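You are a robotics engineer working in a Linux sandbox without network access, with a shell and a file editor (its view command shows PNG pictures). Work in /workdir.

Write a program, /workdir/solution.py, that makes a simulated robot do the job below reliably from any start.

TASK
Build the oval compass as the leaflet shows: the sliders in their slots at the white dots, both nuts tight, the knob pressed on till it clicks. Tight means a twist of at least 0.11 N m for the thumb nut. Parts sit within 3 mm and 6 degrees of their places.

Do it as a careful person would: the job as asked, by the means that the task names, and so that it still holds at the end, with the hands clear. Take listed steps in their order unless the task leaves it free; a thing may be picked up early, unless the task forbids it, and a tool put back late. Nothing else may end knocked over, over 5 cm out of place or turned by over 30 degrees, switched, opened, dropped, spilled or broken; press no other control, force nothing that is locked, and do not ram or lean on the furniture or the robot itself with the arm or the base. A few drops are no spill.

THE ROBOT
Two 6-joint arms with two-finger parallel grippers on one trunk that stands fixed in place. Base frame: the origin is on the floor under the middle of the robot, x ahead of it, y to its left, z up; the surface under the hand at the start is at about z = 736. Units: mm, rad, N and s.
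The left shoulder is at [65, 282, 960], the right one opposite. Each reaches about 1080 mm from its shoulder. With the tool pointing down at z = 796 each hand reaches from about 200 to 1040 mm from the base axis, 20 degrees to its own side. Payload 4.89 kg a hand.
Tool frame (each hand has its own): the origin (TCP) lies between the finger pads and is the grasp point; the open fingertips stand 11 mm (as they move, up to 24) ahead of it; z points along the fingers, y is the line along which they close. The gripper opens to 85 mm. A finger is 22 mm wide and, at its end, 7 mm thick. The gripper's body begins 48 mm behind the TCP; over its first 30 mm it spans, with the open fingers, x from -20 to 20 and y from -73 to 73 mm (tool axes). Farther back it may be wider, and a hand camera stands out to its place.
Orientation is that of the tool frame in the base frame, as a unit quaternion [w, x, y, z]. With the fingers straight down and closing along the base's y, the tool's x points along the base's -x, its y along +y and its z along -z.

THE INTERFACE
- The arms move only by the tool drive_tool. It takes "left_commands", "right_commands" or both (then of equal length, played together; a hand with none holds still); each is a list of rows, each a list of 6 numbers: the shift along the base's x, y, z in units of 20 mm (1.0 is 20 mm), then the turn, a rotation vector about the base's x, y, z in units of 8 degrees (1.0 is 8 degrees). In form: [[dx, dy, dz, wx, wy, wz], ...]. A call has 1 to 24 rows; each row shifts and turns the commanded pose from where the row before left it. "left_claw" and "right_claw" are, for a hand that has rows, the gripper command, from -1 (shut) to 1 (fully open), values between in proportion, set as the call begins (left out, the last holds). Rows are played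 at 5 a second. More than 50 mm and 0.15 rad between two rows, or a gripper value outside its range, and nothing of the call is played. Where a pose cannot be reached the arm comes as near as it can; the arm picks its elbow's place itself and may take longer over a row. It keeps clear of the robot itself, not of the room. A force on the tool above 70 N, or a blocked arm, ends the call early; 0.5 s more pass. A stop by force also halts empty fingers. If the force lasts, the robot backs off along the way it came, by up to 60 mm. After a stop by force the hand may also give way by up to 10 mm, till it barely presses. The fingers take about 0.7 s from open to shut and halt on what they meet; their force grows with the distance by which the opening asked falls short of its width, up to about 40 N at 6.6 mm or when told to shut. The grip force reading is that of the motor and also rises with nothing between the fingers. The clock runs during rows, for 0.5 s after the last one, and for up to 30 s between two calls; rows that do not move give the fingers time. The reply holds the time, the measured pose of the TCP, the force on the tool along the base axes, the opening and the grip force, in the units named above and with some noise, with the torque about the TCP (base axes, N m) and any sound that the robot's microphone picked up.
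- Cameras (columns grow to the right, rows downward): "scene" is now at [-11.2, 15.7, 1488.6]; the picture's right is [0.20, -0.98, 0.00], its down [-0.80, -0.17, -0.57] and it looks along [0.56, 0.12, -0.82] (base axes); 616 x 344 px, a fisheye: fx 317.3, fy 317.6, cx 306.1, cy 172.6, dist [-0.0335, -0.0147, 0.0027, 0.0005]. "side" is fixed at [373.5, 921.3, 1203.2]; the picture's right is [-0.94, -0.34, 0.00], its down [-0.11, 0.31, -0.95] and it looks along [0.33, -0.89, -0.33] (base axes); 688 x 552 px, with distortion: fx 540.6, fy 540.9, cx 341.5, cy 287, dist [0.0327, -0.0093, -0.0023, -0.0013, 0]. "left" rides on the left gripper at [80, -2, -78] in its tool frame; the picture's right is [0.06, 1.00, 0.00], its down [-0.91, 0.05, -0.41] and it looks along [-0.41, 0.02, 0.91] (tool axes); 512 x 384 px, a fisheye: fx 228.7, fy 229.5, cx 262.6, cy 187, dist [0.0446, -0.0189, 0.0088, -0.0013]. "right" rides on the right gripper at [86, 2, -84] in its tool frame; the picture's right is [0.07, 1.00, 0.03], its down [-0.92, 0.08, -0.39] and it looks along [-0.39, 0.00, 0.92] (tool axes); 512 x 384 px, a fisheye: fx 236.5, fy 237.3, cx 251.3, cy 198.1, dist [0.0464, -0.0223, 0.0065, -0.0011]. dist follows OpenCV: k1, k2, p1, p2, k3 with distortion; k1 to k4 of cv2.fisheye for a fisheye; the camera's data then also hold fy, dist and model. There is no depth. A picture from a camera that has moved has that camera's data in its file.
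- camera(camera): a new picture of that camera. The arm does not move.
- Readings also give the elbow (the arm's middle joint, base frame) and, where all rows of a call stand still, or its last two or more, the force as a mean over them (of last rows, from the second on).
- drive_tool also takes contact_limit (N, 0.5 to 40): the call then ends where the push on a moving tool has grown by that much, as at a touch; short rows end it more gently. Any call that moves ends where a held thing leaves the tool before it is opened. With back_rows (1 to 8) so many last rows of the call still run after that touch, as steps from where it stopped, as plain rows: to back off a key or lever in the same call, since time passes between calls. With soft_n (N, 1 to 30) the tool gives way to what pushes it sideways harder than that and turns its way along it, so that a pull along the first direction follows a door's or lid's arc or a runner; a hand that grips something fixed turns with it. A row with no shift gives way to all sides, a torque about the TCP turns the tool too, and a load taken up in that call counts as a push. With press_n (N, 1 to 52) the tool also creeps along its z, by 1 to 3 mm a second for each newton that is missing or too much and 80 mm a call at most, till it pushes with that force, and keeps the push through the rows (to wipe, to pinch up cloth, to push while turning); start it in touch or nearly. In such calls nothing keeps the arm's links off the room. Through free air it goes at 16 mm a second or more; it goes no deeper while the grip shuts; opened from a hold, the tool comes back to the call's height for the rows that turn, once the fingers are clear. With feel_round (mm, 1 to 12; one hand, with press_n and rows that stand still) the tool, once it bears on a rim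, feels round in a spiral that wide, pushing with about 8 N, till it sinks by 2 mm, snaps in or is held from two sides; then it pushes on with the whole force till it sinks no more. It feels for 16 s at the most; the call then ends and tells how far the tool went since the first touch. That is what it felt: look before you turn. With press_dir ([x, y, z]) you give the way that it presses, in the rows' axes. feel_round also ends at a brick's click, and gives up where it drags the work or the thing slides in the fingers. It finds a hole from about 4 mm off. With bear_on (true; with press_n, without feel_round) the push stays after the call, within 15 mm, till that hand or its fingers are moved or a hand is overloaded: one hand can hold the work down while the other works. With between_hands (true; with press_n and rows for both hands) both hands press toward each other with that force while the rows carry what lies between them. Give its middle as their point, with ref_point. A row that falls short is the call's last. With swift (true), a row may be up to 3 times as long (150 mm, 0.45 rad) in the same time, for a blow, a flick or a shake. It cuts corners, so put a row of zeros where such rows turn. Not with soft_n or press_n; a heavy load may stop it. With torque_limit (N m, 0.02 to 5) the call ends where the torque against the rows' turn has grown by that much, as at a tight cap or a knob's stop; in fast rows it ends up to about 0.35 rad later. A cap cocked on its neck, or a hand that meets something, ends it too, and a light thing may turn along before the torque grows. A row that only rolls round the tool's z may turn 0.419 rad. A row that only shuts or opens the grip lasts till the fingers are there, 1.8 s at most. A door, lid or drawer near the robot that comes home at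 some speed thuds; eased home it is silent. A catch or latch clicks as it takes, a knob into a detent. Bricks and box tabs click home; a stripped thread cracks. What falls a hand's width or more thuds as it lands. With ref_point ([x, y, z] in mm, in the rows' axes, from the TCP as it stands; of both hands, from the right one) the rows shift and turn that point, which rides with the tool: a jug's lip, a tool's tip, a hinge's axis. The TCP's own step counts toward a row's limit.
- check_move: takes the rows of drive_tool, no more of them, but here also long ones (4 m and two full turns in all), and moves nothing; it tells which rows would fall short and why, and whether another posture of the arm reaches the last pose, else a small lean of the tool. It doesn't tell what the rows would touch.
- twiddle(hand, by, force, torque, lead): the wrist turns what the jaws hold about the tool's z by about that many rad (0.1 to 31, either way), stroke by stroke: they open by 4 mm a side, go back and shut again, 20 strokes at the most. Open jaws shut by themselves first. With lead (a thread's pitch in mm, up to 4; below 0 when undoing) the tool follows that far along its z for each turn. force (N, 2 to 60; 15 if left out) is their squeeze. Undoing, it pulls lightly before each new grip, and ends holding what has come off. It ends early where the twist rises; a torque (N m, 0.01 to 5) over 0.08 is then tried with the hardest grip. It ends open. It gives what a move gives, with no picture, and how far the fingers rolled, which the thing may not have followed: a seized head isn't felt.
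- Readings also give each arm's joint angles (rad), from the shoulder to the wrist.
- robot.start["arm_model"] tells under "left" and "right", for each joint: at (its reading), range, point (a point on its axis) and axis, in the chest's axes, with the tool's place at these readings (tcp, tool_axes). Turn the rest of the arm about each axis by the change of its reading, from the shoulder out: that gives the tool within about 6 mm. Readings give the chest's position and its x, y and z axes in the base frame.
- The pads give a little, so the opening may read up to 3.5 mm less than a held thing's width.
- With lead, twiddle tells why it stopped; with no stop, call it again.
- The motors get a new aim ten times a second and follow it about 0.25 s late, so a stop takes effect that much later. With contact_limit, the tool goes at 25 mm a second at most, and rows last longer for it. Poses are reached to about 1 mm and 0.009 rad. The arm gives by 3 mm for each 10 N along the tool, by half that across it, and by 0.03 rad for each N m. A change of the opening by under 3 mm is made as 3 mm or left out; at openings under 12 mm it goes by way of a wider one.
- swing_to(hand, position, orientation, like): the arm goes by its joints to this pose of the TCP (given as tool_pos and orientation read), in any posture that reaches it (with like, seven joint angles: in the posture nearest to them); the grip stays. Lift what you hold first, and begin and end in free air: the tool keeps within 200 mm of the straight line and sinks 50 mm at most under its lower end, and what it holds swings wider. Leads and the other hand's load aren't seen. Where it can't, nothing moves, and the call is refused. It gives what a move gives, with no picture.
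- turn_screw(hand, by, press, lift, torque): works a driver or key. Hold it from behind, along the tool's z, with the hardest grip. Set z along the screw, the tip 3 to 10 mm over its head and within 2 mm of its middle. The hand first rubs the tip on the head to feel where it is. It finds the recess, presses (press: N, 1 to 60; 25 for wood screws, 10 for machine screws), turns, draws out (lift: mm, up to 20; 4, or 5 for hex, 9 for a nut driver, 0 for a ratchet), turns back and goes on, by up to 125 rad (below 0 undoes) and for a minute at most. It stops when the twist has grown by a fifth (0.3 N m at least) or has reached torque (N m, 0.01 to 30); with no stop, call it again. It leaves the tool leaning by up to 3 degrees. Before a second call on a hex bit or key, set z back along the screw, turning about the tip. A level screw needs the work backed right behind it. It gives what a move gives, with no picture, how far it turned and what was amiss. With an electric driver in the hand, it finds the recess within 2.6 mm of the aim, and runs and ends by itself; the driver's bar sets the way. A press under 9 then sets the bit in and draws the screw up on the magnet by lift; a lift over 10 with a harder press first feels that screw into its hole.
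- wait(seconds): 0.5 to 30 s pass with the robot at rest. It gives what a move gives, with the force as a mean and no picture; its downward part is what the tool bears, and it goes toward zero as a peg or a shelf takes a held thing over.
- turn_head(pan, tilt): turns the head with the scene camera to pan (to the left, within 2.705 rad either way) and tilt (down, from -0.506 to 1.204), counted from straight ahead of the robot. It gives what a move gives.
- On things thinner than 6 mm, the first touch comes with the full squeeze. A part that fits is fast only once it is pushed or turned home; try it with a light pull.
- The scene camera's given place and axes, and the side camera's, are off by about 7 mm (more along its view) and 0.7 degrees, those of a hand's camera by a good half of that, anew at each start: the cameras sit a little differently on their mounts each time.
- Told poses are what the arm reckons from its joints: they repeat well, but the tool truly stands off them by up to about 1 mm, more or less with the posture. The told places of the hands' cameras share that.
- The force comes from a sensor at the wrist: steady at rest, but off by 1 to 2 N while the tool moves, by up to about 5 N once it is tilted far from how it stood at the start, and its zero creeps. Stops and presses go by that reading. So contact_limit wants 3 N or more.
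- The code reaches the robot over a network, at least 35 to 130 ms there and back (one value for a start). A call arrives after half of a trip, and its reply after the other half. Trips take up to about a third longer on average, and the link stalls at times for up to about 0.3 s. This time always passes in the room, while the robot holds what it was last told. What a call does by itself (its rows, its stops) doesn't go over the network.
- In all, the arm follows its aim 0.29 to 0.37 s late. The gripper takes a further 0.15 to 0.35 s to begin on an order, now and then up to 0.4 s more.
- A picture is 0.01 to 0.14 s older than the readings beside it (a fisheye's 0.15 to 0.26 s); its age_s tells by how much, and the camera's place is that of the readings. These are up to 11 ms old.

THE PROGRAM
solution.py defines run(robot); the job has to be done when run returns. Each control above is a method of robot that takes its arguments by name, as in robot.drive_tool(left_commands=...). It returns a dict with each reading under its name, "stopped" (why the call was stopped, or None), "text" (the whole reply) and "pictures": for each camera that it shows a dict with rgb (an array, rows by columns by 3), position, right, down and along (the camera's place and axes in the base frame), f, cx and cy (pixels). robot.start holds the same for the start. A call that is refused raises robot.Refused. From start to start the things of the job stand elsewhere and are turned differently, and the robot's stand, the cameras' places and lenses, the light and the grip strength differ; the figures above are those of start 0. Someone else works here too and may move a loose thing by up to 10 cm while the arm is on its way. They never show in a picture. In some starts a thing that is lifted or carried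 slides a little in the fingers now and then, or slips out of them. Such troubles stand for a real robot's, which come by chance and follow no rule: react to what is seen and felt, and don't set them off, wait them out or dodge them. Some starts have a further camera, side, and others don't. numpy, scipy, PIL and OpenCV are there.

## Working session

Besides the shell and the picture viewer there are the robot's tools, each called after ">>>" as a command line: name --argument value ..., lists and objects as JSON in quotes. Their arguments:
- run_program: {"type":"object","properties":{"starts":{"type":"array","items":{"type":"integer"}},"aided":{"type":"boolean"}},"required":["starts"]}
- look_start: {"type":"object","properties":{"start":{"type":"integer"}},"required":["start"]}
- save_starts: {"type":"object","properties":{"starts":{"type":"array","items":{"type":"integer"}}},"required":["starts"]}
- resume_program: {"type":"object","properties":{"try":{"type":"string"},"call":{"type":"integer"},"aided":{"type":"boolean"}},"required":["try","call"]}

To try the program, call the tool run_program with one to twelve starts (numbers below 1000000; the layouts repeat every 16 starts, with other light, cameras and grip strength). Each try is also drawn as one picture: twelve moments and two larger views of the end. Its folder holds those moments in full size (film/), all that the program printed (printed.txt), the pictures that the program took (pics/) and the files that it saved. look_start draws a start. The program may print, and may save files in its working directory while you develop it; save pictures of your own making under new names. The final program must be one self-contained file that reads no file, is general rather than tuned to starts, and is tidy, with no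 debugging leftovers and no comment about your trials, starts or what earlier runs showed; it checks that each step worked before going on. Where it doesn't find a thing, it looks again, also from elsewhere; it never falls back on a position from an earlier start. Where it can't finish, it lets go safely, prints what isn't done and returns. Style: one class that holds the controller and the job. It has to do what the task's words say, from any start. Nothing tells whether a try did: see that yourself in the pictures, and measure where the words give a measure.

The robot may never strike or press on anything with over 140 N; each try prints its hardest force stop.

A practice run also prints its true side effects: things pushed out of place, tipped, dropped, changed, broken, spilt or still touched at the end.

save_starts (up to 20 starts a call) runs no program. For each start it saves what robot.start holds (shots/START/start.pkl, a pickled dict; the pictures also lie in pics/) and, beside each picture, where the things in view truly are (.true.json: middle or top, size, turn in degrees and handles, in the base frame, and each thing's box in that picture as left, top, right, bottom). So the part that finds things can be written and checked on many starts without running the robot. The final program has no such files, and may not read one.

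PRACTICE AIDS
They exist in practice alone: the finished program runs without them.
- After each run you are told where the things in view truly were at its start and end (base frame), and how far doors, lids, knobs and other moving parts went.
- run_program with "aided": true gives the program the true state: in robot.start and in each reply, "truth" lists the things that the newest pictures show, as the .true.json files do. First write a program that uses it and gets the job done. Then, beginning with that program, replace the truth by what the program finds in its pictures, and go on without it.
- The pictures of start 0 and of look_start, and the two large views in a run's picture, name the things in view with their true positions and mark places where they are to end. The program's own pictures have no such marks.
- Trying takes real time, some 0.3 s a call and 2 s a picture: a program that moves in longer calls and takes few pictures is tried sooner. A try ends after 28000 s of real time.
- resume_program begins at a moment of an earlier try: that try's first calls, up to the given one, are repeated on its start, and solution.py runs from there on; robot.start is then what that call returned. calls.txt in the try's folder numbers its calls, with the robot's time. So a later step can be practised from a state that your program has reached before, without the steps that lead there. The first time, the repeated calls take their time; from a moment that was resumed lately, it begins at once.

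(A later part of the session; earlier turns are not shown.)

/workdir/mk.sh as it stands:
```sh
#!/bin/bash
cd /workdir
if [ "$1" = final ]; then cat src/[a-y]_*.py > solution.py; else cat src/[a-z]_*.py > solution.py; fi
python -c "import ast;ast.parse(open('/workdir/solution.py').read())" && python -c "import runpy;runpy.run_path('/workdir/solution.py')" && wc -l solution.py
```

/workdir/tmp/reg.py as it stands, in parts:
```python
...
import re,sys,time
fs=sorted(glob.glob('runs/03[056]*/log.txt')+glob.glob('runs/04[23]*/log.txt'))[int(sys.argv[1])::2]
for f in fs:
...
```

```bash
cd /workdir && tmp/lg 051_start348 45 75 'fit |sight_part' 260; echo; tmp/lg 051_start352 55 82 'fit |sight_part' 260; sed -n 55,62p runs/051_start348/calls.txt | cut -c1-600; ls runs/051_start348
```

```text
 46 101 drive 11 c4 <[765. -94.7 25.3] h-150.0 t179.8> F [0.6, 0.1, 1.1] M 0.03 gap 22.9 TOUCH
 46 101 probe (<[764.6 -94.5 19.8] h-150.0 t180.0>) -> 5.49 
 48 104 put_down () -> None 
 48 104 set_aside (arm) -> None 
 48 104 best_work_place () -> <[580. 200. 0.] h-68.5 t0.0> 
 50 108 snap v19 left <[936.7 83.1 93.4] h166.7 t168.1>
 50 108 see_disc (v19) -> True disc <[890.9 86.5 -0.] h-38.6 t0.0>
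 50 108 choose_grip (disc, None, 6) -> (left, grip(lean 0 cost 0.0 direct False at [-0. -33.1 7.5])) 
 53 115 align (<[870.3 60.6 53.5] h141.4 t180.0>) -> None off 0.43
 54 118 drive 9 c4 <[870.4 60.8 32.1] h141.2 t179.7> F [-0.2, -0.2, 0.5] M 0.03 gap 58.9 
 54 118 probe (<[870.3 60.6 31.5] h141.4 t180.0>, 3.00) -> 0.63 
 55 120 drive 2 0 {} <[870.8 60.8 32.6] h141.4 t179.7> F [-0.5, 1.7, 3.0] M 0.05 gap 52.4 
 55 120 grasp (disc, grip(lean 0 cost 0.0 direct False at [0.3 -33.1 8.6])) -> None 
 59 137 drive 86 None {'contact_limit': 8} <[575.1 169.1 38.1] h141.4 t179.5> F [-6.3, -0.7, 9.7] M 0.03 gap 42.5 the force on the tool passed its limit 
 59 137 slide_disc () RAISED a move ended early: the force on the tool passed its limit at 136 N (the readings are from after the stop); the commanded pose is now the measured one
 59 137 lay_out_disc () RAISED a move ended early: the force on the tool passed its limit at 136 N (the readings are from after the stop); the commanded pose is now the measured one
 61 142 recover () -> None 
 61 142 best_work_place () -> <[605. 150. 0.] h-38.6 t0.5> 
 63 146 snap v20 left <[658.1 210.8 88.3] h-170.5 t180.0>
 63 146 see_disc (v20) -> True disc <[596.9 197.1 -0.] h-38.6 t0.0>
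 63 146 choose_grip (disc, None, 6) -> (left, grip(lean 0 cost 0.0 direct False at [-0. -33.1 7.5])) 
 64 150 align (<[576.2 171.3 53.5] h141.4 t180.0>) -> None off 0.33
 65 152 drive 9 c4 <[576.5 171.2 30.8] h141.5 t179.8> F [0.8, 0.4, 1.4] M 0.02 gap 58.3 
 65 152 probe (<[576.2 171.3 31.5] h141.4 t180.0>, 3.00) -> 0.78 
 66 154 drive 2 0 {} <[576. 170.7 31.2] h141.3 t179.7> F [0.8, -0.8, 0.2] M -0.06 gap 52.4 
 66 154 grasp (disc, grip(lean 0 cost 0.0 direct False at [0.2 -33.1 7.2])) -> None 
 68 159 drive 14 None {'contact_limit': 8} <[584.6 124.7 33.2] h141.3 t179.9> F [0.0, 0.0, -1.9] M 0.01 gap 52.4 
 69 161 drive 5 c4 <[584.7 124.7 31.4] h141.5 t179.8> F [-0.6, 0.0, -1.3] M 0.01 gap 52.4 TOUCH
 69 161 probe (<[584.6 124.7 28.2] h141.3 t179.9>, 1.50) -> 3.20 
 70 163 drive 6 None {'press_n': 20} <[585.1 124.4 30.9] h141.5 t179.8> F [0.1, 4.2, 14.6] M 0.16 gap 52.4 
 75 170 snap v21 left <[668.7 164.1 81.7] h-171.5 t180.0>
 75 170 see_disc (v21) -> True disc <[604.8 150.1 -0.] h-38.3 t0.0>
 75 170 slide_disc () -> None 
 75 170 best_work_place () -> <[604.8 150.1 -0.] h-38.3 t0.0> 

 55 119 drive 2 0 {} <[777. 158.7 36.4] h-133.3 t179.9> F [-0.3, 0.0, 0.2] M 0.01 gap 6.1 
 55 119 grasp (slider, grip(lean 0 cost 0.0 direct False at [0.4 -0. 12.4])) -> None 
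 56 121 free_spot () -> <[530. 200. 0.] h180.0 t0.0> 
 57 125 drive 26 None {} <[551.2 218.5 47.8] h-176.7 t179.6> F [-0.2, 0.1, -0.1] M 0.01 gap 0.0 the held thing left the tool; the comma 
 57 125 put_down () RAISED the slider left the fingers
 57 125 set_aside (slider) RAISED the slider left the fingers
 57 125 lay_out_disc () RAISED the slider left the fingers
 59 128 recover () -> None 
 59 128 best_work_place () -> <[705. 50. 0.] h57.5 t0.0> 
 61 133 snap v21 left <[964.4 197.9 106.9] h174.0 t172.3>
 61 133 see_disc (v21) -> True disc <[914.5 198.2 -0.] h-2.5 t0.0>
 61 133 choose_grip (disc, None, 6) -> (left, grip(lean 0 cost 0.0 direct False at [0. 33.6 7.6])) 
 62 136 align (<[916. 231.8 53.6] h177.5 t180.0>) -> None off 0.42
 63 139 drive 9 c4 <[915.6 231.9 31.5] h177.6 t179.6> F [-0.3, -0.2, 0.1] M 0.02 gap 60.0 
 63 139 probe (<[916. 231.8 31.6] h177.5 t180.0>, 3.00) -> 0.41 
 64 141 drive 2 0 {} <[915.5 231.5 31.9] h177.5 t179.5> F [-0.9, -0.7, -0.2] M 0.0 gap 53.6 
 64 141 grasp (disc, grip(lean 0 cost 0.0 direct False at [-0.5 33.6 7.9])) -> None 
 68 158 drive 74 None {'contact_limit': 8} <[682.2 71.7 38.5] h-137.2 t179.9> F [-3.1, -1.7, 6.5] M 0.06 gap 43.7 the force on the tool passed its limit 
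 68 158 slide_disc () RAISED a move ended early: the force on the tool passed its limit at 70 N (the readings are from after the stop); the commanded pose is now the measured one
 68 158 lay_out_disc () RAISED a move ended early: the force on the tool passed its limit at 70 N (the readings are from after the stop); the commanded pose is now the measured one
 70 163 recover () -> None 
 70 163 best_work_place () -> <[705.4 47.4 6.5] h42.8 t0.1> 
 72 167 snap v22 left <[694.8 101.6 138.] h-85.0 t160.4>
 74 170 snap v23 left <[794.4 80.9 79.3] h-112.4 t160.5>
 76 173 snap v24 left <[640.6 122.4 108.8] h-140.8 t160.2>
 78 177 snap v25 left <[811. 52.2 85.3] h-169.9 t167.8>
 80 180 snap v26 left <[709.5 21.4 119.9] h161.8 t160.1>
 82 183 snap v27 left <[754.1 38.4 136.] h132.8 t160.3>
55 119.8 s drive_tool
56 121.1 s drive_tool
57 126.6 s drive_tool
58 132.1 s drive_tool
59 137.1 s drive_tool
60 140.7 s drive_tool
61 142.4 s drive_tool
62 146.0 s drive_tool
calls.txt
film
film.png
log.txt
pics
printed.txt
solution.py
v000.pkl
v001.pkl
v002.pkl
v003.pkl
v004.pkl
v005.pkl
v006.pkl
v007.pkl
v008.pkl
v009.pkl
v010.pkl
v011.pkl
v012.pkl
v013.pkl
v014.pkl
v015.pkl
v016.pkl
v017.pkl
v018.pkl
v019.pkl
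v020.pkl
v021.pkl
v022.pkl
v023.pkl
v024.pkl
v025.pkl
v026.pkl
v027.pkl
v028.pkl
v029.pkl
v030.pkl
v031.pkl
v032.pkl
v033.pkl
v034.pkl
v035.pkl
v036.pkl
v037.pkl
v038.pkl
v039.pkl
v040.pkl
v041.pkl
v042.pkl
v043.pkl
v044.pkl
v045.pkl
v046.pkl
v047.pkl
v048.pkl
v049.pkl
v050.pkl
v051.pkl
v052.pkl
v053.pkl
v054.pkl
v055.pkl
v056.pkl
v057.pkl
v058.pkl
v059.pkl
v060.pkl
v061.pkl
v062.pkl
v063.pkl
v064.pkl
v065.pkl
v066.pkl
v067.pkl
v068.pkl
v069.pkl
v070.pkl
v071.pkl
v072.pkl
v073.pkl
v074.pkl
```

```bash
cd /workdir && grep -H "contact_limit': 8" runs/0[3-5]*/log.txt | sed -E 's/ +/ /g; s/runs\///; s/\/log.txt//' | cut -c1-210 | awk '{print}' | tail -90
```

```text
030_start200: 60 130 drive 38 None {'contact_limit': 8} <[683.1 25.8 34.6] h133.3 t179.9> F [0.4, -0.4, -2.0] M 0.01 gap 52.9 
030_start200: 74 162 drive 50 None {'contact_limit': 8} <[ 557.9 -146.8 36.3] h133.5 t179.7> F [-0.1, -0.3, -1.9] M 0.0 gap 52.9 
030_start201: 46 104 drive 14 None {'contact_limit': 8} <[516.7 147.1 34.1] h151.8 t179.8> F [-0.5, 0.3, -1.4] M -0.01 gap 48.1 
030_start202: 44 102 drive 38 None {'contact_limit': 8} <[713.3 80.2 34.1] h163.8 t179.8> F [0.5, -0.6, -1.5] M 0.01 gap 48.0 
030_start203: 72 158 drive 38 None {'contact_limit': 8} <[658.1 51.1 34.4] h135.0 t179.8> F [0.3, 0.0, -2.1] M 0.01 gap 53.6 
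030_start203: 87 187 drive 14 None {'contact_limit': 8} <[631.4 101.5 33.6] h134.5 t179.7> F [0.4, -0.4, -2.2] M 0.01 gap 53.6 
030_start208: 73 157 drive 74 None {'contact_limit': 8} <[675.9 67.2 35.2] h-122.8 t179.9> F [-0.1, -0.1, -1.6] M -0.01 gap 53.6 
033_start209: 69 156 drive 50 None {'contact_limit': 8} <[622.3 119.5 33.5] h167.5 t179.9> F [-0.7, -0.2, -1.8] M 0.01 gap 52.1 
033_start210: 69 154 drive 74 None {'contact_limit': 8} <[640.4 156.6 33.7] h-153.9 t179.7> F [-0.1, -0.4, -3.0] M -0.03 gap 53.2 
033_start211: 45 97 drive 26 None {'contact_limit': 8} <[710. 30.3 33.3] h169.4 t179.9> F [0.1, 0.3, -1.5] M 0.0 gap 48.5 
033_start212: 57 127 drive 62 None {'contact_limit': 8} <[672.1 126.3 33.5] h-159.3 t179.9> F [-0.1, 0.6, -1.4] M 0.0 gap 46.8 
033_start213: 47 102 drive 26 None {'contact_limit': 8} <[647.3 93.9 32.8] h165.8 t179.8> F [0.2, 0.2, -1.8] M 0.0 gap 49.2 
033_start214: 74 165 drive 38 None {'contact_limit': 8} <[663.2 82.8 33.9] h168.6 t180.0> F [0.3, -0.2, -2.0] M 0.01 gap 54.0 
033_start217: 46 103 drive 14 None {'contact_limit': 8} <[516. 147.4 34. ] h151.9 t179.8> F [-0.1, 0.6, -1.8] M 0.02 gap 48.0 
033_start218: 47 101 drive 38 None {'contact_limit': 8} <[713.5 78.1 32.6] h163.9 t179.6> F [0.9, 0.0, -1.1] M 0.0 gap 48.0 
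035_start209: 70 158 drive 50 None {'contact_limit': 8} <[622.1 118.8 33.2] h167.5 t179.8> F [-0.8, 0.3, -2.0] M 0.02 gap 52.1 
035_start210: 72 160 drive 62 None {'contact_limit': 8} <[657.2 135.8 33.5] h175.8 t179.5> F [-0.1, 0.7, -2.6] M -0.01 gap 53.2 
035_start211: 47 100 drive 26 None {'contact_limit': 8} <[710.1 31.2 33.3] h169.6 t179.8> F [-0.1, 0.0, -0.8] M 0.0 gap 48.5 
035_start212: 60 131 drive 62 None {'contact_limit': 8} <[666.4 126.6 33.8] h-159.3 t179.8> F [0.2, 0.2, -1.6] M -0.03 gap 46.8 
035_start213: 47 102 drive 26 None {'contact_limit': 8} <[648.1 94.2 32.2] h165.6 t179.8> F [-0.1, 0.2, -0.3] M -0.02 gap 49.2 
035_start214: 71 160 drive 38 None {'contact_limit': 8} <[663.4 83. 35.7] h168.6 t179.8> F [0.3, -0.2, -2.2] M 0.0 gap 54.0 
035_start217: 46 104 drive 14 None {'contact_limit': 8} <[515.8 148.1 32.8] h151.9 t179.9> F [-0.2, 0.4, -1.6] M 0.03 gap 48.0 
035_start218: 47 102 drive 38 None {'contact_limit': 8} <[712.2 78.3 33.2] h164.1 t179.5> F [0.1, -0.2, -1.3] M 0.0 gap 48.0 
036_start300: 62 138 drive 75 None {'contact_limit': 8} <[572.5 164.4 33.9] h112.7 t179.9> F [-1.5, -0.1, -1.3] M -0.01 gap 52.4 
036_start301: 62 141 drive 38 None {'contact_limit': 8} <[607.5 99.6 34.4] h140.7 t179.9> F [-0.2, -0.1, -2.1] M 0.0 gap 52.0 
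036_start303: 46 105 drive 39 None {'contact_limit': 8} <[714.5 51.2 32.9] h-149.0 t179.7> F [-0.4, -0.3, -1.2] M -0.01 gap 47.2 
036_start304: 70 159 drive 74 None {'contact_limit': 8} <[676.3 65.7 33.8] h-122.7 t179.5> F [1.3, -0.1, -2.1] M 0.01 gap 53.6 
036_start305: 72 158 drive 50 None {'contact_limit': 8} <[621.4 118.5 34.5] h167.7 t179.7> F [0.3, 0.5, -1.8] M -0.01 gap 52.0 
036_start306: 58 131 drive 62 None {'contact_limit': 8} <[633.1 183.4 33.8] h176.3 t179.7> F [0.9, 0.4, -0.1] M 0.06 gap 53.2 
036_start307: 47 99 drive 26 None {'contact_limit': 8} <[709.3 31.1 32.9] h168.9 t179.7> F [-0.4, -0.1, -1.9] M 0.0 gap 48.5 
036_start308: 60 134 drive 62 None {'contact_limit': 8} <[666.9 127.7 33. ] h-159.6 t179.8> F [0.2, -0.1, -1.1] M 0.01 gap 46.9 
036_start309: 46 102 drive 26 None {'contact_limit': 8} <[647.7 96.3 34.3] h165.2 t179.5> F [0.4, 0.8, -1.9] M -0.01 gap 49.1 
036_start310: 72 167 drive 49 None {'contact_limit': 8} <[634.7 83.2 35.5] h169.3 t179.6> F [0.6, -0.1, -2.5] M 0.0 gap 53.9 
036_start311: 59 133 drive 38 None {'contact_limit': 8} <[715.3 -55.9 34.7] h151.2 t179.7> F [0.0, 0.7, -2.0] M -0.03 gap 52.0 
042_start312: 57 128 drive 38 None {'contact_limit': 8} <[681.5 26.4 33.7] h132.8 t179.7> F [0.7, 0.8, -1.8] M -0.03 gap 52.4 
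042_start313: 43 98 drive 14 None {'contact_limit': 8} <[516.5 148.1 32.9] h151.6 t179.9> F [-0.3, 0.8, -1.2] M 0.0 gap 47.9 
042_start314: 49 109 drive 38 None {'contact_limit': 8} <[688.2 103.5 33.2] h163.9 t179.9> F [0.3, -0.4, -1.3] M -0.01 gap 48.0 
042_start315: 58 131 drive 38 None {'contact_limit': 8} <[631.8 103. 34.4] h135.0 t179.7> F [0.3, 0.3, -2.5] M -0.01 gap 53.6 
042_start316: 61 142 drive 75 None {'contact_limit': 8} <[572.8 160.9 34.1] h111.9 t179.6> F [0.1, 0.1, -1.7] M -0.01 gap 52.4 
042_start317: 63 141 drive 51 None {'contact_limit': 8} <[623.1 113.4 34.9] h111.0 t179.9> F [-0.3, -0.4, -1.8] M 0.02 gap 52.4 
042_start319: 49 108 drive 39 None {'contact_limit': 8} <[713.5 50.2 33.2] h-148.9 t179.8> F [-0.1, -0.3, -1.6] M 0.01 gap 47.2 
042_start320: 73 165 drive 74 None {'contact_limit': 8} <[676.2 66.1 34.8] h-122.7 t180.0> F [-0.1, 0.3, -1.5] M -0.01 gap 53.6 
042_start321: 72 161 drive 51 None {'contact_limit': 8} <[621.7 118.8 34.2] h167.4 t179.8> F [0.9, 0.1, -2.8] M 0.0 gap 52.0 
042_start322: 71 162 drive 62 None {'contact_limit': 8} <[656.1 135.6 34.3] h176.0 t179.6> F [0.5, -0.1, -2.9] M 0.0 gap 53.3 
042_start323: 46 98 drive 26 None {'contact_limit': 8} <[710. 31.3 34.8] h169.3 t179.7> F [0.2, -0.3, -1.6] M 0.0 gap 48.4 
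043_start324: 57 132 drive 62 None {'contact_limit': 8} <[668.1 126.1 34.5] h-159.3 t179.8> F [0.6, 0.6, -1.5] M 0.0 gap 46.7 
043_start325: 44 95 drive 26 None {'contact_limit': 8} <[647.5 94.6 33.9] h165.3 t179.6> F [0.1, -1.0, -1.8] M 0.01 gap 49.3 
043_start326: 74 165 drive 38 None {'contact_limit': 8} <[662.5 83.6 34.7] h168.9 t179.7> F [0.8, -0.7, -2.2] M 0.01 gap 54.0 
043_start327: 62 143 drive 38 None {'contact_limit': 8} <[714.7 -54.4 34.9] h151.3 t179.7> F [0.1, 0.1, -2.4] M 0.02 gap 51.5 
043_start328: 59 130 drive 38 None {'contact_limit': 8} <[681.9 25.9 34.4] h133.3 t179.9> F [-0.2, 0.2, -1.7] M 0.0 gap 52.7 
043_start329: 43 97 drive 14 None {'contact_limit': 8} <[502.3 180.4 37.8] h152.1 t179.6> F [1.9, 0.1, 8.0] M 0.0 gap 36.4 stopped in row 8 (left hand): the force on the tool changed by as much 
043_start329: 57 125 drive 14 None {'contact_limit': 8} <[516.7 173.4 33.9] h152.5 t179.9> F [-0.3, 0.3, -1.9] M 0.0 gap 48.0 
043_start330: 44 98 drive 38 None {'contact_limit': 8} <[687.2 101.9 34. ] h163.9 t179.9> F [-0.4, -0.1, -1.6] M 0.01 gap 47.9 
043_start331: 56 124 drive 38 None {'contact_limit': 8} <[633.3 74.3 34.2] h135.2 t180.0> F [0.0, 0.1, -1.9] M 0.0 gap 53.7 
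043_start332: 61 139 drive 74 None {'contact_limit': 8} <[572.5 163.8 35.4] h112.6 t179.7> F [0.1, -0.5, -1.9] M -0.01 gap 52.4 
043_start333: 61 138 drive 51 None {'contact_limit': 8} <[624. 112.3 34.8] h110.6 t179.6> F [0.0, -0.3, -1.3] M -0.01 gap 52.1 
043_start333: 76 169 drive 27 None {'contact_limit': 8} <[660.5 157.6 34.7] h170.6 t179.9> F [0.4, 0.2, -1.6] M 0.0 gap 52.1 
043_start335: 49 109 drive 39 None {'contact_limit': 8} <[715.5 51.3 35. ] h-148.9 t180.0> F [0.3, -0.6, -0.8] M 0.0 gap 47.2 
047_start336: 65 148 drive 74 None {'contact_limit': 8} <[676.4 67.7 33.8] h-122.6 t179.8> F [0.6, 0.5, -2.1] M 0.0 gap 53.4 
047_start337: 72 159 drive 51 None {'contact_limit': 8} <[621.1 118.5 35.5] h167.3 t179.7> F [-0.2, 0.1, -1.4] M 0.0 gap 52.0 
047_start338: 79 181 drive 62 None {'contact_limit': 8} <[656.6 135. 33.7] h175.6 t179.8> F [0.2, -0.3, -2.2] M 0.01 gap 53.2 
047_start338: 94 212 drive 28 None {'contact_limit': 8} <[693.5 19.7 34.5] h-154.3 t179.8> F [-0.5, -0.4, -3.0] M 0.01 gap 53.2 
047_start339: 44 96 drive 26 None {'contact_limit': 8} <[710. 30.5 35.3] h169.1 t179.6> F [0.4, -0.3, -1.7] M -0.01 gap 48.5 
047_start340: 57 137 drive 62 None {'contact_limit': 8} <[672.1 127.4 32.8] h-159.2 t179.8> F [0.4, -0.6, -0.9] M 0.0 gap 46.8 
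047_start341: 47 101 drive 26 None {'contact_limit': 8} <[647.8 94.3 33.3] h165.5 t179.7> F [-0.4, 1.4, 0.7] M 0.01 gap 49.3 
047_start342: 71 168 drive 38 None {'contact_limit': 8} <[662.1 82.9 35.7] h169.1 t179.8> F [-1.4, 0.0, -2.3] M -0.01 gap 54.0 
047_start343: 62 146 drive 38 None {'contact_limit': 8} <[714.2 -52.9 34.6] h151.3 t179.9> F [-0.5, -0.7, -1.1] M -0.01 gap 52.0 
047_start344: 73 175 drive 38 None {'contact_limit': 8} <[682. 26.8 34.6] h133.1 t179.7> F [0.7, -0.1, -1.8] M 0.01 gap 52.8 
047_start345: 46 105 drive 14 None {'contact_limit': 8} <[517.2 148.4 33.3] h152.0 t179.8> F [0.0, 0.0, -1.9] M 0.01 gap 48.0 
047_start346: 46 101 drive 38 None {'contact_limit': 8} <[688.3 103.4 33.9] h164.3 t179.6> F [0.5, 0.2, -1.4] M 0.01 gap 48.0 
047_start347: 59 133 drive 38 None {'contact_limit': 8} <[632.6 101.9 35.4] h134.8 t179.8> F [0.2, -0.1, -2.1] M 0.0 gap 53.6 
051_start348: 59 137 drive 86 None {'contact_limit': 8} <[575.1 169.1 38.1] h141.4 t179.5> F [-6.3, -0.7, 9.7] M 0.03 gap 42.5 stopped in row 23 (left hand): the force on the tool passed its limit 
051_start348: 68 159 drive 14 None {'contact_limit': 8} <[584.6 124.7 33.2] h141.3 t179.9> F [0.0, 0.0, -1.9] M 0.01 gap 52.4 
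051_start349: 56 120 drive 51 None {'contact_limit': 8} <[715.1 148.5 39.9] h140.6 t179.3> F [-3.2, -0.2, 5.4] M 0.01 gap 0.0 stopped in row 10 (left hand): the held thing left the tool; the comma 
051_start349: 69 150 drive 39 None {'contact_limit': 8} <[625.1 112.3 35.3] h110.8 t179.8> F [0.3, 0.0, -1.4] M -0.01 gap 52.0 
051_start351: 47 107 drive 39 None {'contact_limit': 8} <[715.2 51.2 33.9] h-148.7 t179.7> F [-0.6, 0.1, -0.9] M -0.01 gap 47.1 
051_start352: 68 158 drive 74 None {'contact_limit': 8} <[682.2 71.7 38.5] h-137.2 t179.9> F [-3.1, -1.7, 6.5] M 0.06 gap 43.7 stopped in row 23 (left hand): the force on the tool passed its limit 
051_start353: 69 164 drive 50 None {'contact_limit': 8} <[621.9 118.6 33.3] h167.5 t179.6> F [0.1, 0.2, -2.0] M 0.02 gap 52.1 
051_start354: 72 167 drive 62 None {'contact_limit': 8} <[656.2 81.1 35.1] h176.1 t179.6> F [0.6, -0.7, -2.3] M 0.0 gap 53.2 
051_start355: 46 101 drive 26 None {'contact_limit': 8} <[709.4 28.7 35. ] h169.4 t179.7> F [-0.5, 0.1, 0.1] M -0.04 gap 48.4 
051_start356: 60 133 drive 62 None {'contact_limit': 8} <[672.4 126.3 33.8] h-159.4 t179.8> F [0.0, 0.4, -0.9] M 0.0 gap 46.8 
051_start357: 44 98 drive 26 None {'contact_limit': 8} <[648. 94.2 33.6] h165.4 t180.0> F [0.8, 0.3, -1.9] M 0.0 gap 49.2 
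051_start358: 71 162 drive 38 None {'contact_limit': 8} <[662.3 83.6 34.6] h169.1 t179.7> F [0.5, 0.2, -1.9] M -0.01 gap 54.0 
051_start361: 43 96 drive 14 None {'contact_limit': 8} <[544.1 201.4 33. ] h152.0 t179.6> F [-0.2, 0.7, -1.7] M 0.01 gap 48.1 
```

```bash
cd /workdir && cat tmp/off.py; cat tmp/mkres.sh; tmp/lg 051_start349 50 72 'fit |sight_part' 200; tmp/lg 043_start329 38 58 'fit |sight_part' 200; grep -il "disc left\|disc: a move" runs/*/printed.txt
```

```text
exec(open('/workdir/tmp/dev.py').read())
import gzip
np.set_printoptions(suppress=True,linewidth=200)
def raw(run,n):
    d=pickle.load(gzip.open(glob.glob(f'/workdir/runs/{run}/v{n:03d}.pkl')[0]))
    d['pic']['rgb']=cv2.imdecode(d['pic']['rgb'],1); return d
def load(run,n,me=None):
    """builder as at view n (or as at view `me`) and the view"""
    d=raw(run,n); m=d['me'] if me is None else raw(run,me)['me']
    b=CompassBuilder.__new__(CompassBuilder); vars(b).update(m); b.heights=b.heights.astype(np.float32)
    if 'dots_used' in m:
        b.calibrated={h for h,n in m['dots_used'].items() if n}; b.work_place=b.disc.pose; b.retrying=b.clicked=False
        for p in b.parts: p.fast=getattr(p,'tight',False)
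    b.state=d['state']; b.hand=d['hand']
    b.robot=SimpleNamespace(camera=lambda camera:{'pictures':{camera:d['pic']}})
    v=b.snap(); v.truth=d['truth']; v.call=d['call']; return b,v
def P(x): return f"<{x[:3,3].round(1)} h{heading(x[:3,0]):.1f} t{angle_between(x[:3,2],Z):.1f}>"
def classes(v):
    im=np.zeros(v.rgb.shape,np.uint8);im[v.clear]=110
    im[v.table]=PAL['table']; im[v.teal]=PAL['teal']; im[v.masks['pencil'][0]&v.clear]=PAL['green']
    for k,c in(('nut','dark'),('slider','light'),('arm','warm')): im[v.masks[k][0]&v.clear]=PAL[c]
    return im
NAMES={'disc':'slotted disc','slider':'stud slider','arm':'drawing arm','nut':'thumb nut','knob':'guide knob','pencil':'collared pencil'}
def nviews(run): return len(glob.glob(f'/workdir/runs/{run}/v*.pkl'))
def crop(v,p,im=None,half=40,size=200,text=''):
    c=project(v,p); s=size/2/half
    o=cv2.warpAffine((v.rgb if im is None else im).astype(np.uint8),np.array([[s,0,size/2-s*c[0]],[0,s,size/2-s*c[1]]]),(size,size),flags=cv2.INTER_CUBIC)[::-1,::-1].copy()
    cv2.putText(o,text,(2,12),0,0.4,(255,255,0)); return o
def true(b,v,kind): return [(np.array(t['centre'])-b.table[v.hand]*Z,t) for t in v.truth if t['name']==NAMES[kind]]
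#!/bin/bash
# mkres.sh run:view ...  < body (python using b); picks the state whose tool pose matches
cd /workdir; ./mk.sh >/dev/null
cat >> solution.py <<EOT

def run(robot):
    global CHAOS
    CHAOS=()
    ds=[pickle.load(gzip.open('/workdir/runs/%s/v%03d.pkl'%(x.split(':')[0],int(x.split(':')[1])))) for x in "$*".split()]
    d=min(ds,key=lambda d:sum(length(np.subtract(d['state'][h+'_tool_pos'],robot.start[h+'_tool_pos'])) for h in HANDS))
    b=Debug.__new__(Debug); vars(b).update(d['me'])
    b.heights=b.heights.astype(np.float32); b.robot=Spy(robot); b.state=robot.start
    def S(t=''): print(t,fmt(b.pose()),b.reading('ft_force'),b.reading('moment'),b.reading('finger_gap'),(b.state['stopped'] or '')[:200],b.state.get('heard') or '')
EOT
sed 's/^/    /' >> solution.py
 51 108 snap v19 left <[826.6 174.7 80.3] h172.3 t179.7>
 51 108 see_disc (v19) -> True disc <[761.4 189.2 -0.] h-39.3 t0.0>
 51 108 choose_grip (disc, None, 6) -> (left, grip(lean 0 cost 0.0 direct False at [-0. -32.6 7.4])) 
 52 112 align (<[740.8 164. 53.4] h140.7 t180.0>) -> None off 0.43
 53 114 drive 9 c4 <[741.1 164. 31.4] h140.8 t179.8> F [-0.8, 1.1, 0.8] M 0.03 gap 58.0 
 53 114 probe (<[740.8 164. 31.4] h140.7 t180.0>, 3.00) -> 0.28 
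 54 116 drive 2 0 {} <[741.1 164.4 31.7] h140.8 t179.7> F [-2.2, 0.3, 6.0] M 0.06 gap 52.0 
 54 116 grasp (disc, grip(lean 0 cost 0.0 direct False at [-0. -32.6 7.7])) -> None 
 56 120 drive 51 None {'contact_limit': 8} <[715.1 148.5 39.9] h140.6 t179.3> F [-3.2, -0.2, 5.4] M 0.01 gap 0.0 the held thing left the tool; the comma 
 56 120 slide_disc () RAISED the disc left the fingers
 56 120 lay_out_disc () RAISED the disc left the fingers
 58 124 recover () -> None 
 58 124 best_work_place () -> <[655. 125. 0.] h-69.4 t0.0> 
 60 127 snap v20 left <[800.9 160.4 80.] h172.8 t179.9>
 60 127 see_disc (v20) -> True disc <[742.4 176.9 -0.] h-39.2 t0.0>
 60 127 choose_grip (disc, None, 6) -> (left, grip(lean 0 cost 0.0 direct False at [-0. -32.6 7.4])) 
 64 135 align (<[721.9 151.7 53.4] h140.8 t180.0>) -> None off 0.59
 65 138 drive 9 c4 <[722. 151.2 32.2] h140.7 t179.7> F [-1.0, 0.0, 1.0] M 0.01 gap 58.0 
 65 138 probe (<[721.9 151.7 31.4] h140.8 t180.0>, 3.00) -> 0.99 
 66 140 drive 2 0 {} <[721.2 151.3 32.6] h140.8 t179.4> F [0.1, 1.0, 2.5] M -0.01 gap 52.0 
 66 140 grasp (disc, grip(lean 0 cost 0.0 direct False at [-0.3 -32.6 8.6])) -> None 
 69 150 drive 39 None {'contact_limit': 8} <[625.1 112.3 35.3] h110.8 t179.8> F [0.3, 0.0, -1.4] M -0.01 gap 52.0 
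 70 152 drive 5 c4 <[625.8 113. 33.8] h110.8 t179.9> F [0.2, 0.8, -1.7] M -0.04 gap 52.0 TOUCH
 70 152 probe (<[625.1 112.3 30.3] h110.8 t179.8>, 1.50) -> 3.64 
 71 153 drive 6 None {'press_n': 20} <[625.8 112.9 32.4] h110.8 t179.8> F [-5.1, 2.0, 17.0] M 0.07 gap 52.0 
 38 86 snap v17 left <[557.5 209. 85.7] h171.1 t179.7>
 38 86 see_disc (v17) -> True disc <[498.7 215.5 -0.] h152.1 t0.0>
 38 86 choose_grip (disc, None, 6) -> (left, grip(lean 0 cost 0.0 direct False at [0. 30. 6.8])) 
 39 89 align (<[484.6 189. 52.8] h152.1 t180.0>) -> None off 0.32
 40 91 drive 9 c4 <[484.5 189.3 31.4] h152.0 t179.8> F [-0.1, -0.3, 0.4] M 0.01 gap 53.6 
 40 91 probe (<[484.6 189. 30.8] h152.1 t180.0>, 3.00) -> 0.66 
 41 93 drive 2 0 {} <[484.6 189.5 31.6] h152.0 t179.9> F [-0.3, 0.2, 1.8] M 0.01 gap 48.0 
 41 93 grasp (disc, grip(lean 0 cost 0.0 direct False at [0.3 30. 7.6])) -> None 
 43 97 drive 14 None {'contact_limit': 8} <[502.3 180.4 37.8] h152.1 t179.6> F [1.9, 0.1, 8.0] M 0.0 gap 36.4 TOUCH
 43 97 slide_disc () RAISED a move ended early: TOUCH
 43 97 lay_out_disc () RAISED a move ended early: TOUCH
 45 101 recover () -> None 
 45 101 best_work_place () -> <[530. 200. 0.] h152.1 t0.4> 
 47 104 snap v18 left <[574.7 201.3 92.] h172.1 t179.9>
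 47 104 see_disc (v18) -> True disc <[511.2 208.5 -0.] h152.4 t0.0>
 47 104 choose_grip (disc, None, 6) -> (left, grip(lean 0 cost 0.0 direct False at [0. 30. 6.8])) 
 47 104 slide_disc () -> None 
 47 104 best_work_place () -> <[530. 200. 0.] h152.4 t0.0> 
 49 107 snap v19 left <[559.2 174.9 85.1] h143.0 t179.9>
 49 107 see_disc (v19) -> True disc <[511.2 208.3 0.] h152.4 t0.0>
 49 107 choose_grip (disc, None, 6) -> (left, grip(lean 0 cost 0.0 direct False at [0. 30. 6.8])) 
 53 116 align (<[497.3 181.7 52.8] h152.4 t180.0>) -> None off 0.27
 54 118 drive 9 c4 <[497.1 181.7 30.7] h152.5 t179.9> F [0.0, 0.1, 0.3] M 0.0 gap 54.0 
 54 118 probe (<[497.3 181.7 30.8] h152.4 t180.0>, 3.00) -> 0.25 
 55 120 drive 2 0 {} <[497.2 181.8 30.8] h152.5 t179.6> F [0.0, 0.0, -0.3] M -0.02 gap 48.0 
 55 120 grasp (disc, grip(lean 0 cost 0.0 direct False at [0.1 30. 6.8])) -> None 
 57 125 drive 14 None {'contact_limit': 8} <[516.7 173.4 33.9] h152.5 t179.9> F [-0.3, 0.3, -1.9] M 0.0 gap 48.0 
 58 127 drive 5 c4 <[516.6 173.5 30.8] h152.5 t179.7> F [0.0, 0.1, -0.4] M 0.03 gap 48.0 TOUCH
 58 127 probe (<[516.7 173.4 28.9] h152.5 t179.9>, 1.50) -> 1.91 
runs/021_start2/printed.txt
runs/021_start4/printed.txt
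runs/023_start8/printed.txt
runs/043_start329/printed.txt
runs/051_start348/printed.txt
runs/051_start349/printed.txt
runs/051_start352/printed.txt
```

```bash
cd /workdir && for r in 021_start2 021_start4 023_start8; do echo == $r; head -8 runs/$r/printed.txt | cut -c1-200; grep -n -A22 "def slide_disc" runs/$r/solution.py | head -0; n=$(grep -m1 "slide_disc.*RAISED" runs/$r/log.txt | awk '{print $1}'); tmp/lg $r $((n-5)) $((n+8)) 'fit |sight_part|align|probe' 200; done; grep -A24 "def slide_disc" runs/021_start2/solution.py; grep -A24 "def slide_disc" runs/023_start8/solution.py; ls runs | grep -E '^02[0-9]' | tr '\n' ' '
```

```text
== 021_start2
disc: the disc left the fingers
disc: the compass does not look as it should
disc: the compass does not look as it should
disc: the disc is not to be seen
disc: the disc is not to be seen
disc: the disc is not to be seen
disc: the disc is not to be seen
Not done: disc, first slider, second slider, arm, first nut, second nut, knob, pencil
 3 4 snap v0 right <[600.1 -270.4 229.5] h180.0 t179.7>
 5 6 snap v1 right <[780.2 -269.5 229.8] h-180.0 t160.3>
 7 8 snap v2 right <[780.1 -69.7 230.] h179.9 t160.1>
 disc <[951. 165. 0.] h-95.2 t0.0> ERR [-0. 0. 0.2] true yaw -95.0 tilt 0
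 slider <[713.5 -159. 0.] h136.1 t0.0> ERR [2.5 -2. 0.8] true yaw 137.0 tilt 0
 slider <[769.1 -45. -0.] h-125.2 t0.0> ERR [0.1 0. 0.8] true yaw 61.0 tilt 0
 arm <[663.6 80.4 -0.] h-150.6 t0.0> ERR [1.6 -1.6 0.7] true yaw -150.0 tilt 0
 nut <[810.2 -87.3 14.7] h-10.0 t180.0> ERR [3.2 -1.3 0.2] true yaw 167.0 tilt 0
 nut <[905.5 -172.4 13.] h-149.0 t90.0> ERR [-2.8 2.8 5.8] true yaw -63.0 tilt 0
 knob <[779.6 20.1 9.5] h53.0 t90.0> ERR [-0.8 0.2 0.3] true yaw 55.0 tilt 90
 pencil <[1122.3 533.2 10.5] h56.5 t94.0> ERR [52.3 604.9 -47.5] true yaw -90.0 tilt 0
 disc <[1084.7 141. 0.] h-87.0 t0.2> ERR [75.6 11. 21.2] true yaw -94.0 tilt 89
 slider <[770.6 -46.4 -0.] h58.8 t0.0> ERR [1.6 -1.4 0.8] true yaw 61.0 tilt 0
 slider <[713.4 -158.7 -0.] h136.9 t0.0> ERR [2.4 -1.7 0.8] true yaw 137.0 tilt 0
 arm <[663. 83.3 -0.] h-150.2 t0.0> ERR [1. 1.3 0.7] true yaw -150.0 tilt 0
 nut <[808.4 -87. 14.7] h-58.6 t180.0> ERR [1.4 -1. 0.2] true yaw 167.0 tilt 0
 nut <[885.3 -183. 13.] h0.8 t90.0> ERR [-9.3 -3.9 5.8] true yaw -63.0 tilt 0
 knob <[779.9 20.2 9.5] h52.2 t90.0> ERR [-0.4 0.2 0.3] true yaw 55.0 tilt 90
 pencil <[888.6 -137.9 10.5] h107.8 t94.0> ERR [-147.2 -70.8 -47.5] true yaw -90.0 tilt 0
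 disc <[928.8 136.3 -0.] h-87.0 t0.2> ERR [114.8 -13.7 21.2] true yaw -96.0 tilt 88
 slider <[769.2 -45.3 -0.] h-121.9 t0.0> ERR [0.2 -0.3 0.8] true yaw 61.0 tilt 0
 slider <[712.3 -159.8 -0.] h138.9 t0.0> ERR [1.3 -2.8 0.8] true yaw 137.0 tilt 0
 arm <[662.4 82.2 0.] h-150.5 t0.0> ERR [0.4 0.2 0.7] true yaw -150.0 tilt 0
 nut <[799.5 -74.1 13.] h-51.3 t90.0> ERR [-2.9 6.2 5.8] true yaw 167.0 tilt 0
 nut <[887.1 -178.6 13.] h18.9 t90.0> ERR [-8. 2.8 5.8] true yaw -63.0 tilt 0
 knob <[780.2 19.8 9.5] h54.9 t90.0> ERR [-0.6 0.1 0.3] true yaw 55.0 tilt 90
 pencil <[1126.3 513.7 10.5] h50.2 t94.0> ERR [52.8 588.1 -47.5] true yaw -90.0 tilt 0
== 021_start4
disc: the disc left the fingers
arm: the arm left the fingers
first nut: the nut does not go into its place
first nut: the nut binds before it is down
first nut: the jaws did not close on the nut
first nut: the jaws did not close on the nut
first nut: the jaws did not close on the nut
first nut: the jaws did not close on the nut
 3 5 snap v0 right <[600.5 -269.5 229.9] h179.9 t179.8>
 5 7 snap v1 right <[780.1 -270.1 230.3] h-179.7 t160.0>
 7 9 snap v2 right <[779.6 -69.6 229.6] h179.7 t160.1>
 disc <[928.9 182.7 -0.] h-69.5 t0.0> ERR [-0.1 -0.3 0.3] true yaw -69.0 tilt 0
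 slider <[892.6 19.7 -0.] h-133.4 t0.0> ERR [-0.4 -0.3 0.1] true yaw 40.0 tilt 0
 slider <[842.9 -113.4 -0.] h-43.4 t0.0> ERR [-6.1 -7.4 0.1] true yaw 139.0 tilt 0
 arm <[732.1 339.7 0.] h100.4 t0.0> ERR [-5.9 3.7 -6.2] true yaw -74.0 tilt 5
 nut <[782.4 94.7 11.5] h26.6 t90.0> ERR [-8.8 -11.4 5.4] true yaw -39.0 tilt 0
 nut <[813.5 13.4 11.5] h-31.3 t90.0> ERR [-8. -6. 5.4] true yaw -56.0 tilt 0
 knob <[881.6 -44.8 8.3] h-91.0 t90.0> ERR [-4.6 -4.9 0.2] true yaw 83.0 tilt 90
 pencil <[1029.4 -70.2 13.4] h158.4 t0.0> ERR [5.4 -3.2 0.6] true yaw -5.0 tilt 0
== 023_start8
disc: the arm left the fingers
disc: the disc left the fingers
views 42 real 167 cpu 12
Traceback (most recent call last):

    def fit_slider(self, index):
        slider, seat = self.sliders[index], SLIDER_SEATS[index]
        run_in = SLOT_ENTRY - length(seat[:2, 3])
        if not slider.seated:
            self.install(slider, lambda: self.on(self.disc, seat @ shift(run_in, 0, 0)),
                         shift(10, -10, DISC_TOP), DISC_TOP - SLOT_FLOOR)
            self.held, slider.seated = None, True
            self.drive([STILL] * 2, gap=STUD_WIDTH + 8)
020_start0 020_start4 020_start6 020_start8 021_start0 021_start1 021_start2 021_start3 021_start4 021_start5 021_start6 021_start7 022_start0 023_start0 023_start1 023_start10 023_start11 023_start12 023_start13 023_start2 023_start4 023_start6 023_start7 023_start8 023_start9 024_start0 024_start1 024_start12 024_start13 024_start2 024_start4 024_start7 024_start8 025_start0 026_start34 026_start35 026_start36 026_start37 026_start38 026_start41 026_start42 026_start43 026_start46 026_start47 028_start37 029_start101 029_start107 029_start109 029_start110 029_start112 029_start14 029_start22 029_start25 
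```

```bash
cd /workdir && for r in 021_start2 021_start4; do echo == $r; n=$(grep -m1 "RAISED the disc left" runs/$r/log.txt | awk '{print $1}'); tmp/lg $r $((n-6)) $((n+8)) 'fit |sight_part|align|probe' 220 | grep -v '^ [a-z]'; done; echo; tmp/lg 023_start8 58 130 'fit |sight_part|align|probe|snap' 200 | head -30; grep -h "slotted disc" runs/023_start8/printed.txt | head; grep -l "press_n=20" runs/*/solution.py | head -2
```

```text
== 021_start2
 43 64 drive 9 c4 <[918.2 167.8 31.4] h85.1 t179.9> F [0.6, -0.3, 0.3] M 0.03 gap 59.2 
 44 66 drive 2 0 {} <[918.1 167.5 31.8] h85.1 t179.8> F [-0.1, 0.6, 3.3] M -0.13 gap 53.0 
 44 66 grasp (disc, grip(lean 0 cost 0.0 direct False at [0.4 -33.1 7.8])) -> None 
 46 70 drive 24 None {} <[894.7 145.8 86.7] h93.0 t179.8> F [0.6, 0.1, -0.5] M 0.02 gap 0.0 the held thing left the tool; the comman 
 46 70 put_down () RAISED the disc left the fingers
 46 70 lay_out_disc () RAISED the disc left the fingers
 48 73 recover () -> None 
 50 76 snap v18 left <[970.7 150.7 96.] h171.4 t164.1>
 50 76 see_disc (v18) -> False disc <[927.8 148. 0.] h-87.0 t0.2> ERR [-36.2 -14. 19.2] true yaw -95.0 tilt 14
 52 77 snap v19 left <[965.4 151.9 132.9] h171.2 t167.6>
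 52 77 see_disc (v19) -> False disc <[927.8 148. 0.] h-87.0 t0.2> ERR [-40.2 -12. 19.2] true yaw -95.0 tilt 14
 54 80 snap v20 left <[629.8 270.9 229.2] h167.6 t179.7>
== 021_start4
 43 64 drive 9 c4 <[918.7 209.8 32.4] h-159.7 t179.7> F [0.0, 0.6, 0.8] M 0.02 gap 52.8 TOUCH
 44 67 drive 2 0 {} <[918.4 209.2 33.2] h-159.7 t179.7> F [-1.3, -1.1, 3.4] M 0.0 gap 46.8 
 44 67 grasp (disc, grip(lean 0 cost 0.0 direct False at [-29.2 -0.4 9.2])) -> None 
 46 72 drive 20 None {} <[736.8 -49. 72.4] h123.1 t179.7> F [0.6, -0.2, -0.1] M -0.01 gap 36.4 the held thing left the tool; the comma 
 46 72 put_down () RAISED the disc left the fingers
 46 72 lay_out_disc () RAISED the disc left the fingers
 48 76 recover () -> None 
 51 86 snap v18 right <[650.2 -26. 120.7] h-45.6 t160.0>
 53 88 snap v19 right <[798.3 26.6 85.5] h-74.6 t170.7>

 58 126 drive 38 None {'contact_limit': 8} <[698.2 33.6 40.6] h133.3 t180.0> F [0.7, 0.6, 0.6] M 0.0 gap 7.6 the held thing left the tool; the comma 
 58 126 slide_disc () RAISED the disc left the fingers
 58 126 lay_out_disc () RAISED the disc left the fingers
 60 129 recover () -> None 
 60 129 best_work_place () -> <[722.4 56. 0.] h-136.7 t0.0> 
 78 160 see_disc (v28) -> True disc <[721.4 56.6 -0.] h-136.9 t0.0> ERR [-0.6 0.6 0.2] true yaw -137.0 tilt 0
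 78 160 calibrate (left) -> None [1.17 -2.94 6.29] [-0.25 -0.12 0.65] table 734.81 k 1.0450 
 78 160 best_work_place () -> <[721.4 56.6 -0.] h-136.9 t0.0> 
 99 200 see_disc (v37) -> True disc <[721.9 56.5 -0.] h-136.7 t0.0> ERR [-0.1 0.5 0.7] true yaw -137.0 tilt 0
 99 200 calibrate (right) -> None [-0.63 0.41 2.33] [0.29 -0.28 0.2] table 735.37 k 1.0413 
 99 200 best_work_place () -> <[721.9 56.5 -0.] h-136.7 t0.0> 
 99 200 lay_out_disc () -> None 
103 208 measure (slider, (v38, v39), (sight(0.97 [700. -215. 15.]), sight(1.00 [700. -214. 15.]))) -> True slider <[699.6 -214.5 0.] h-146.6 t0.0> ERR [0.6 0.5 0.2] true yaw 33.0 tilt 0
103 208 choose_grip (slider, <[670.9 110.7 8.3] h133.3 t0.0>) -> (right, grip(lean 0 cost 0.0 direct True at [0. 0. 12.6])) 
105 215 drive 11 c4 <[699.5 -214.7 36.] h-146.4 t179.8> F [0.3, -0.3, 0.5] M 0.02 gap 18.2 
106 216 drive 2 0 {} <[699.5 -214.7 36.] h-146.4 t179.8> F [0.5, 0.1, 0.5] M 0.01 gap 5.6 
106 216 grasp (slider, grip(lean 0 cost 0.0 direct True at [0.2 -0. 12.])) -> None 
109 223 see_disc (v40) -> True disc <[721.8 56.6 -0.] h-136.7 t0.0> ERR [-0.2 0.6 0.7] true yaw -137.0 tilt 0
109 223 see_held (v40) -> None slider <[751.1 3.5 42.5] h133.5 t0.9> ERR [-0. 0.7 0.7] true yaw -47.0 tilt 1
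112 231 drive 14 c4 <[671. 111.2 44.4] h132.8 t179.1> F [0.1, 0.3, 1.1] M 0.01 gap 5.6 TOUCH
112 231 insert (<[670.6 110.9 44.4] h133.1 t178.8>, 8.33) -> True 
114 234 drive 2 0 {} <[671. 111.1 44.4] h132.8 t178.7> F [0.0, 0.3, 0.7] M 0.01 gap 5.6 
115 237 drive 12 c4 <[692.7 86.8 44.4] h132.8 t178.7> F [0.0, 0.8, 0.3] M 0.01 gap 5.6 
119 244 see_disc (v41) -> True disc <[721.6 56.4 -0.] h-136.6 t0.0> ERR [0.6 0.4 0.7] true yaw -137.0 tilt 0
runs/041_start307/solution.py
runs/042_start312/solution.py
```

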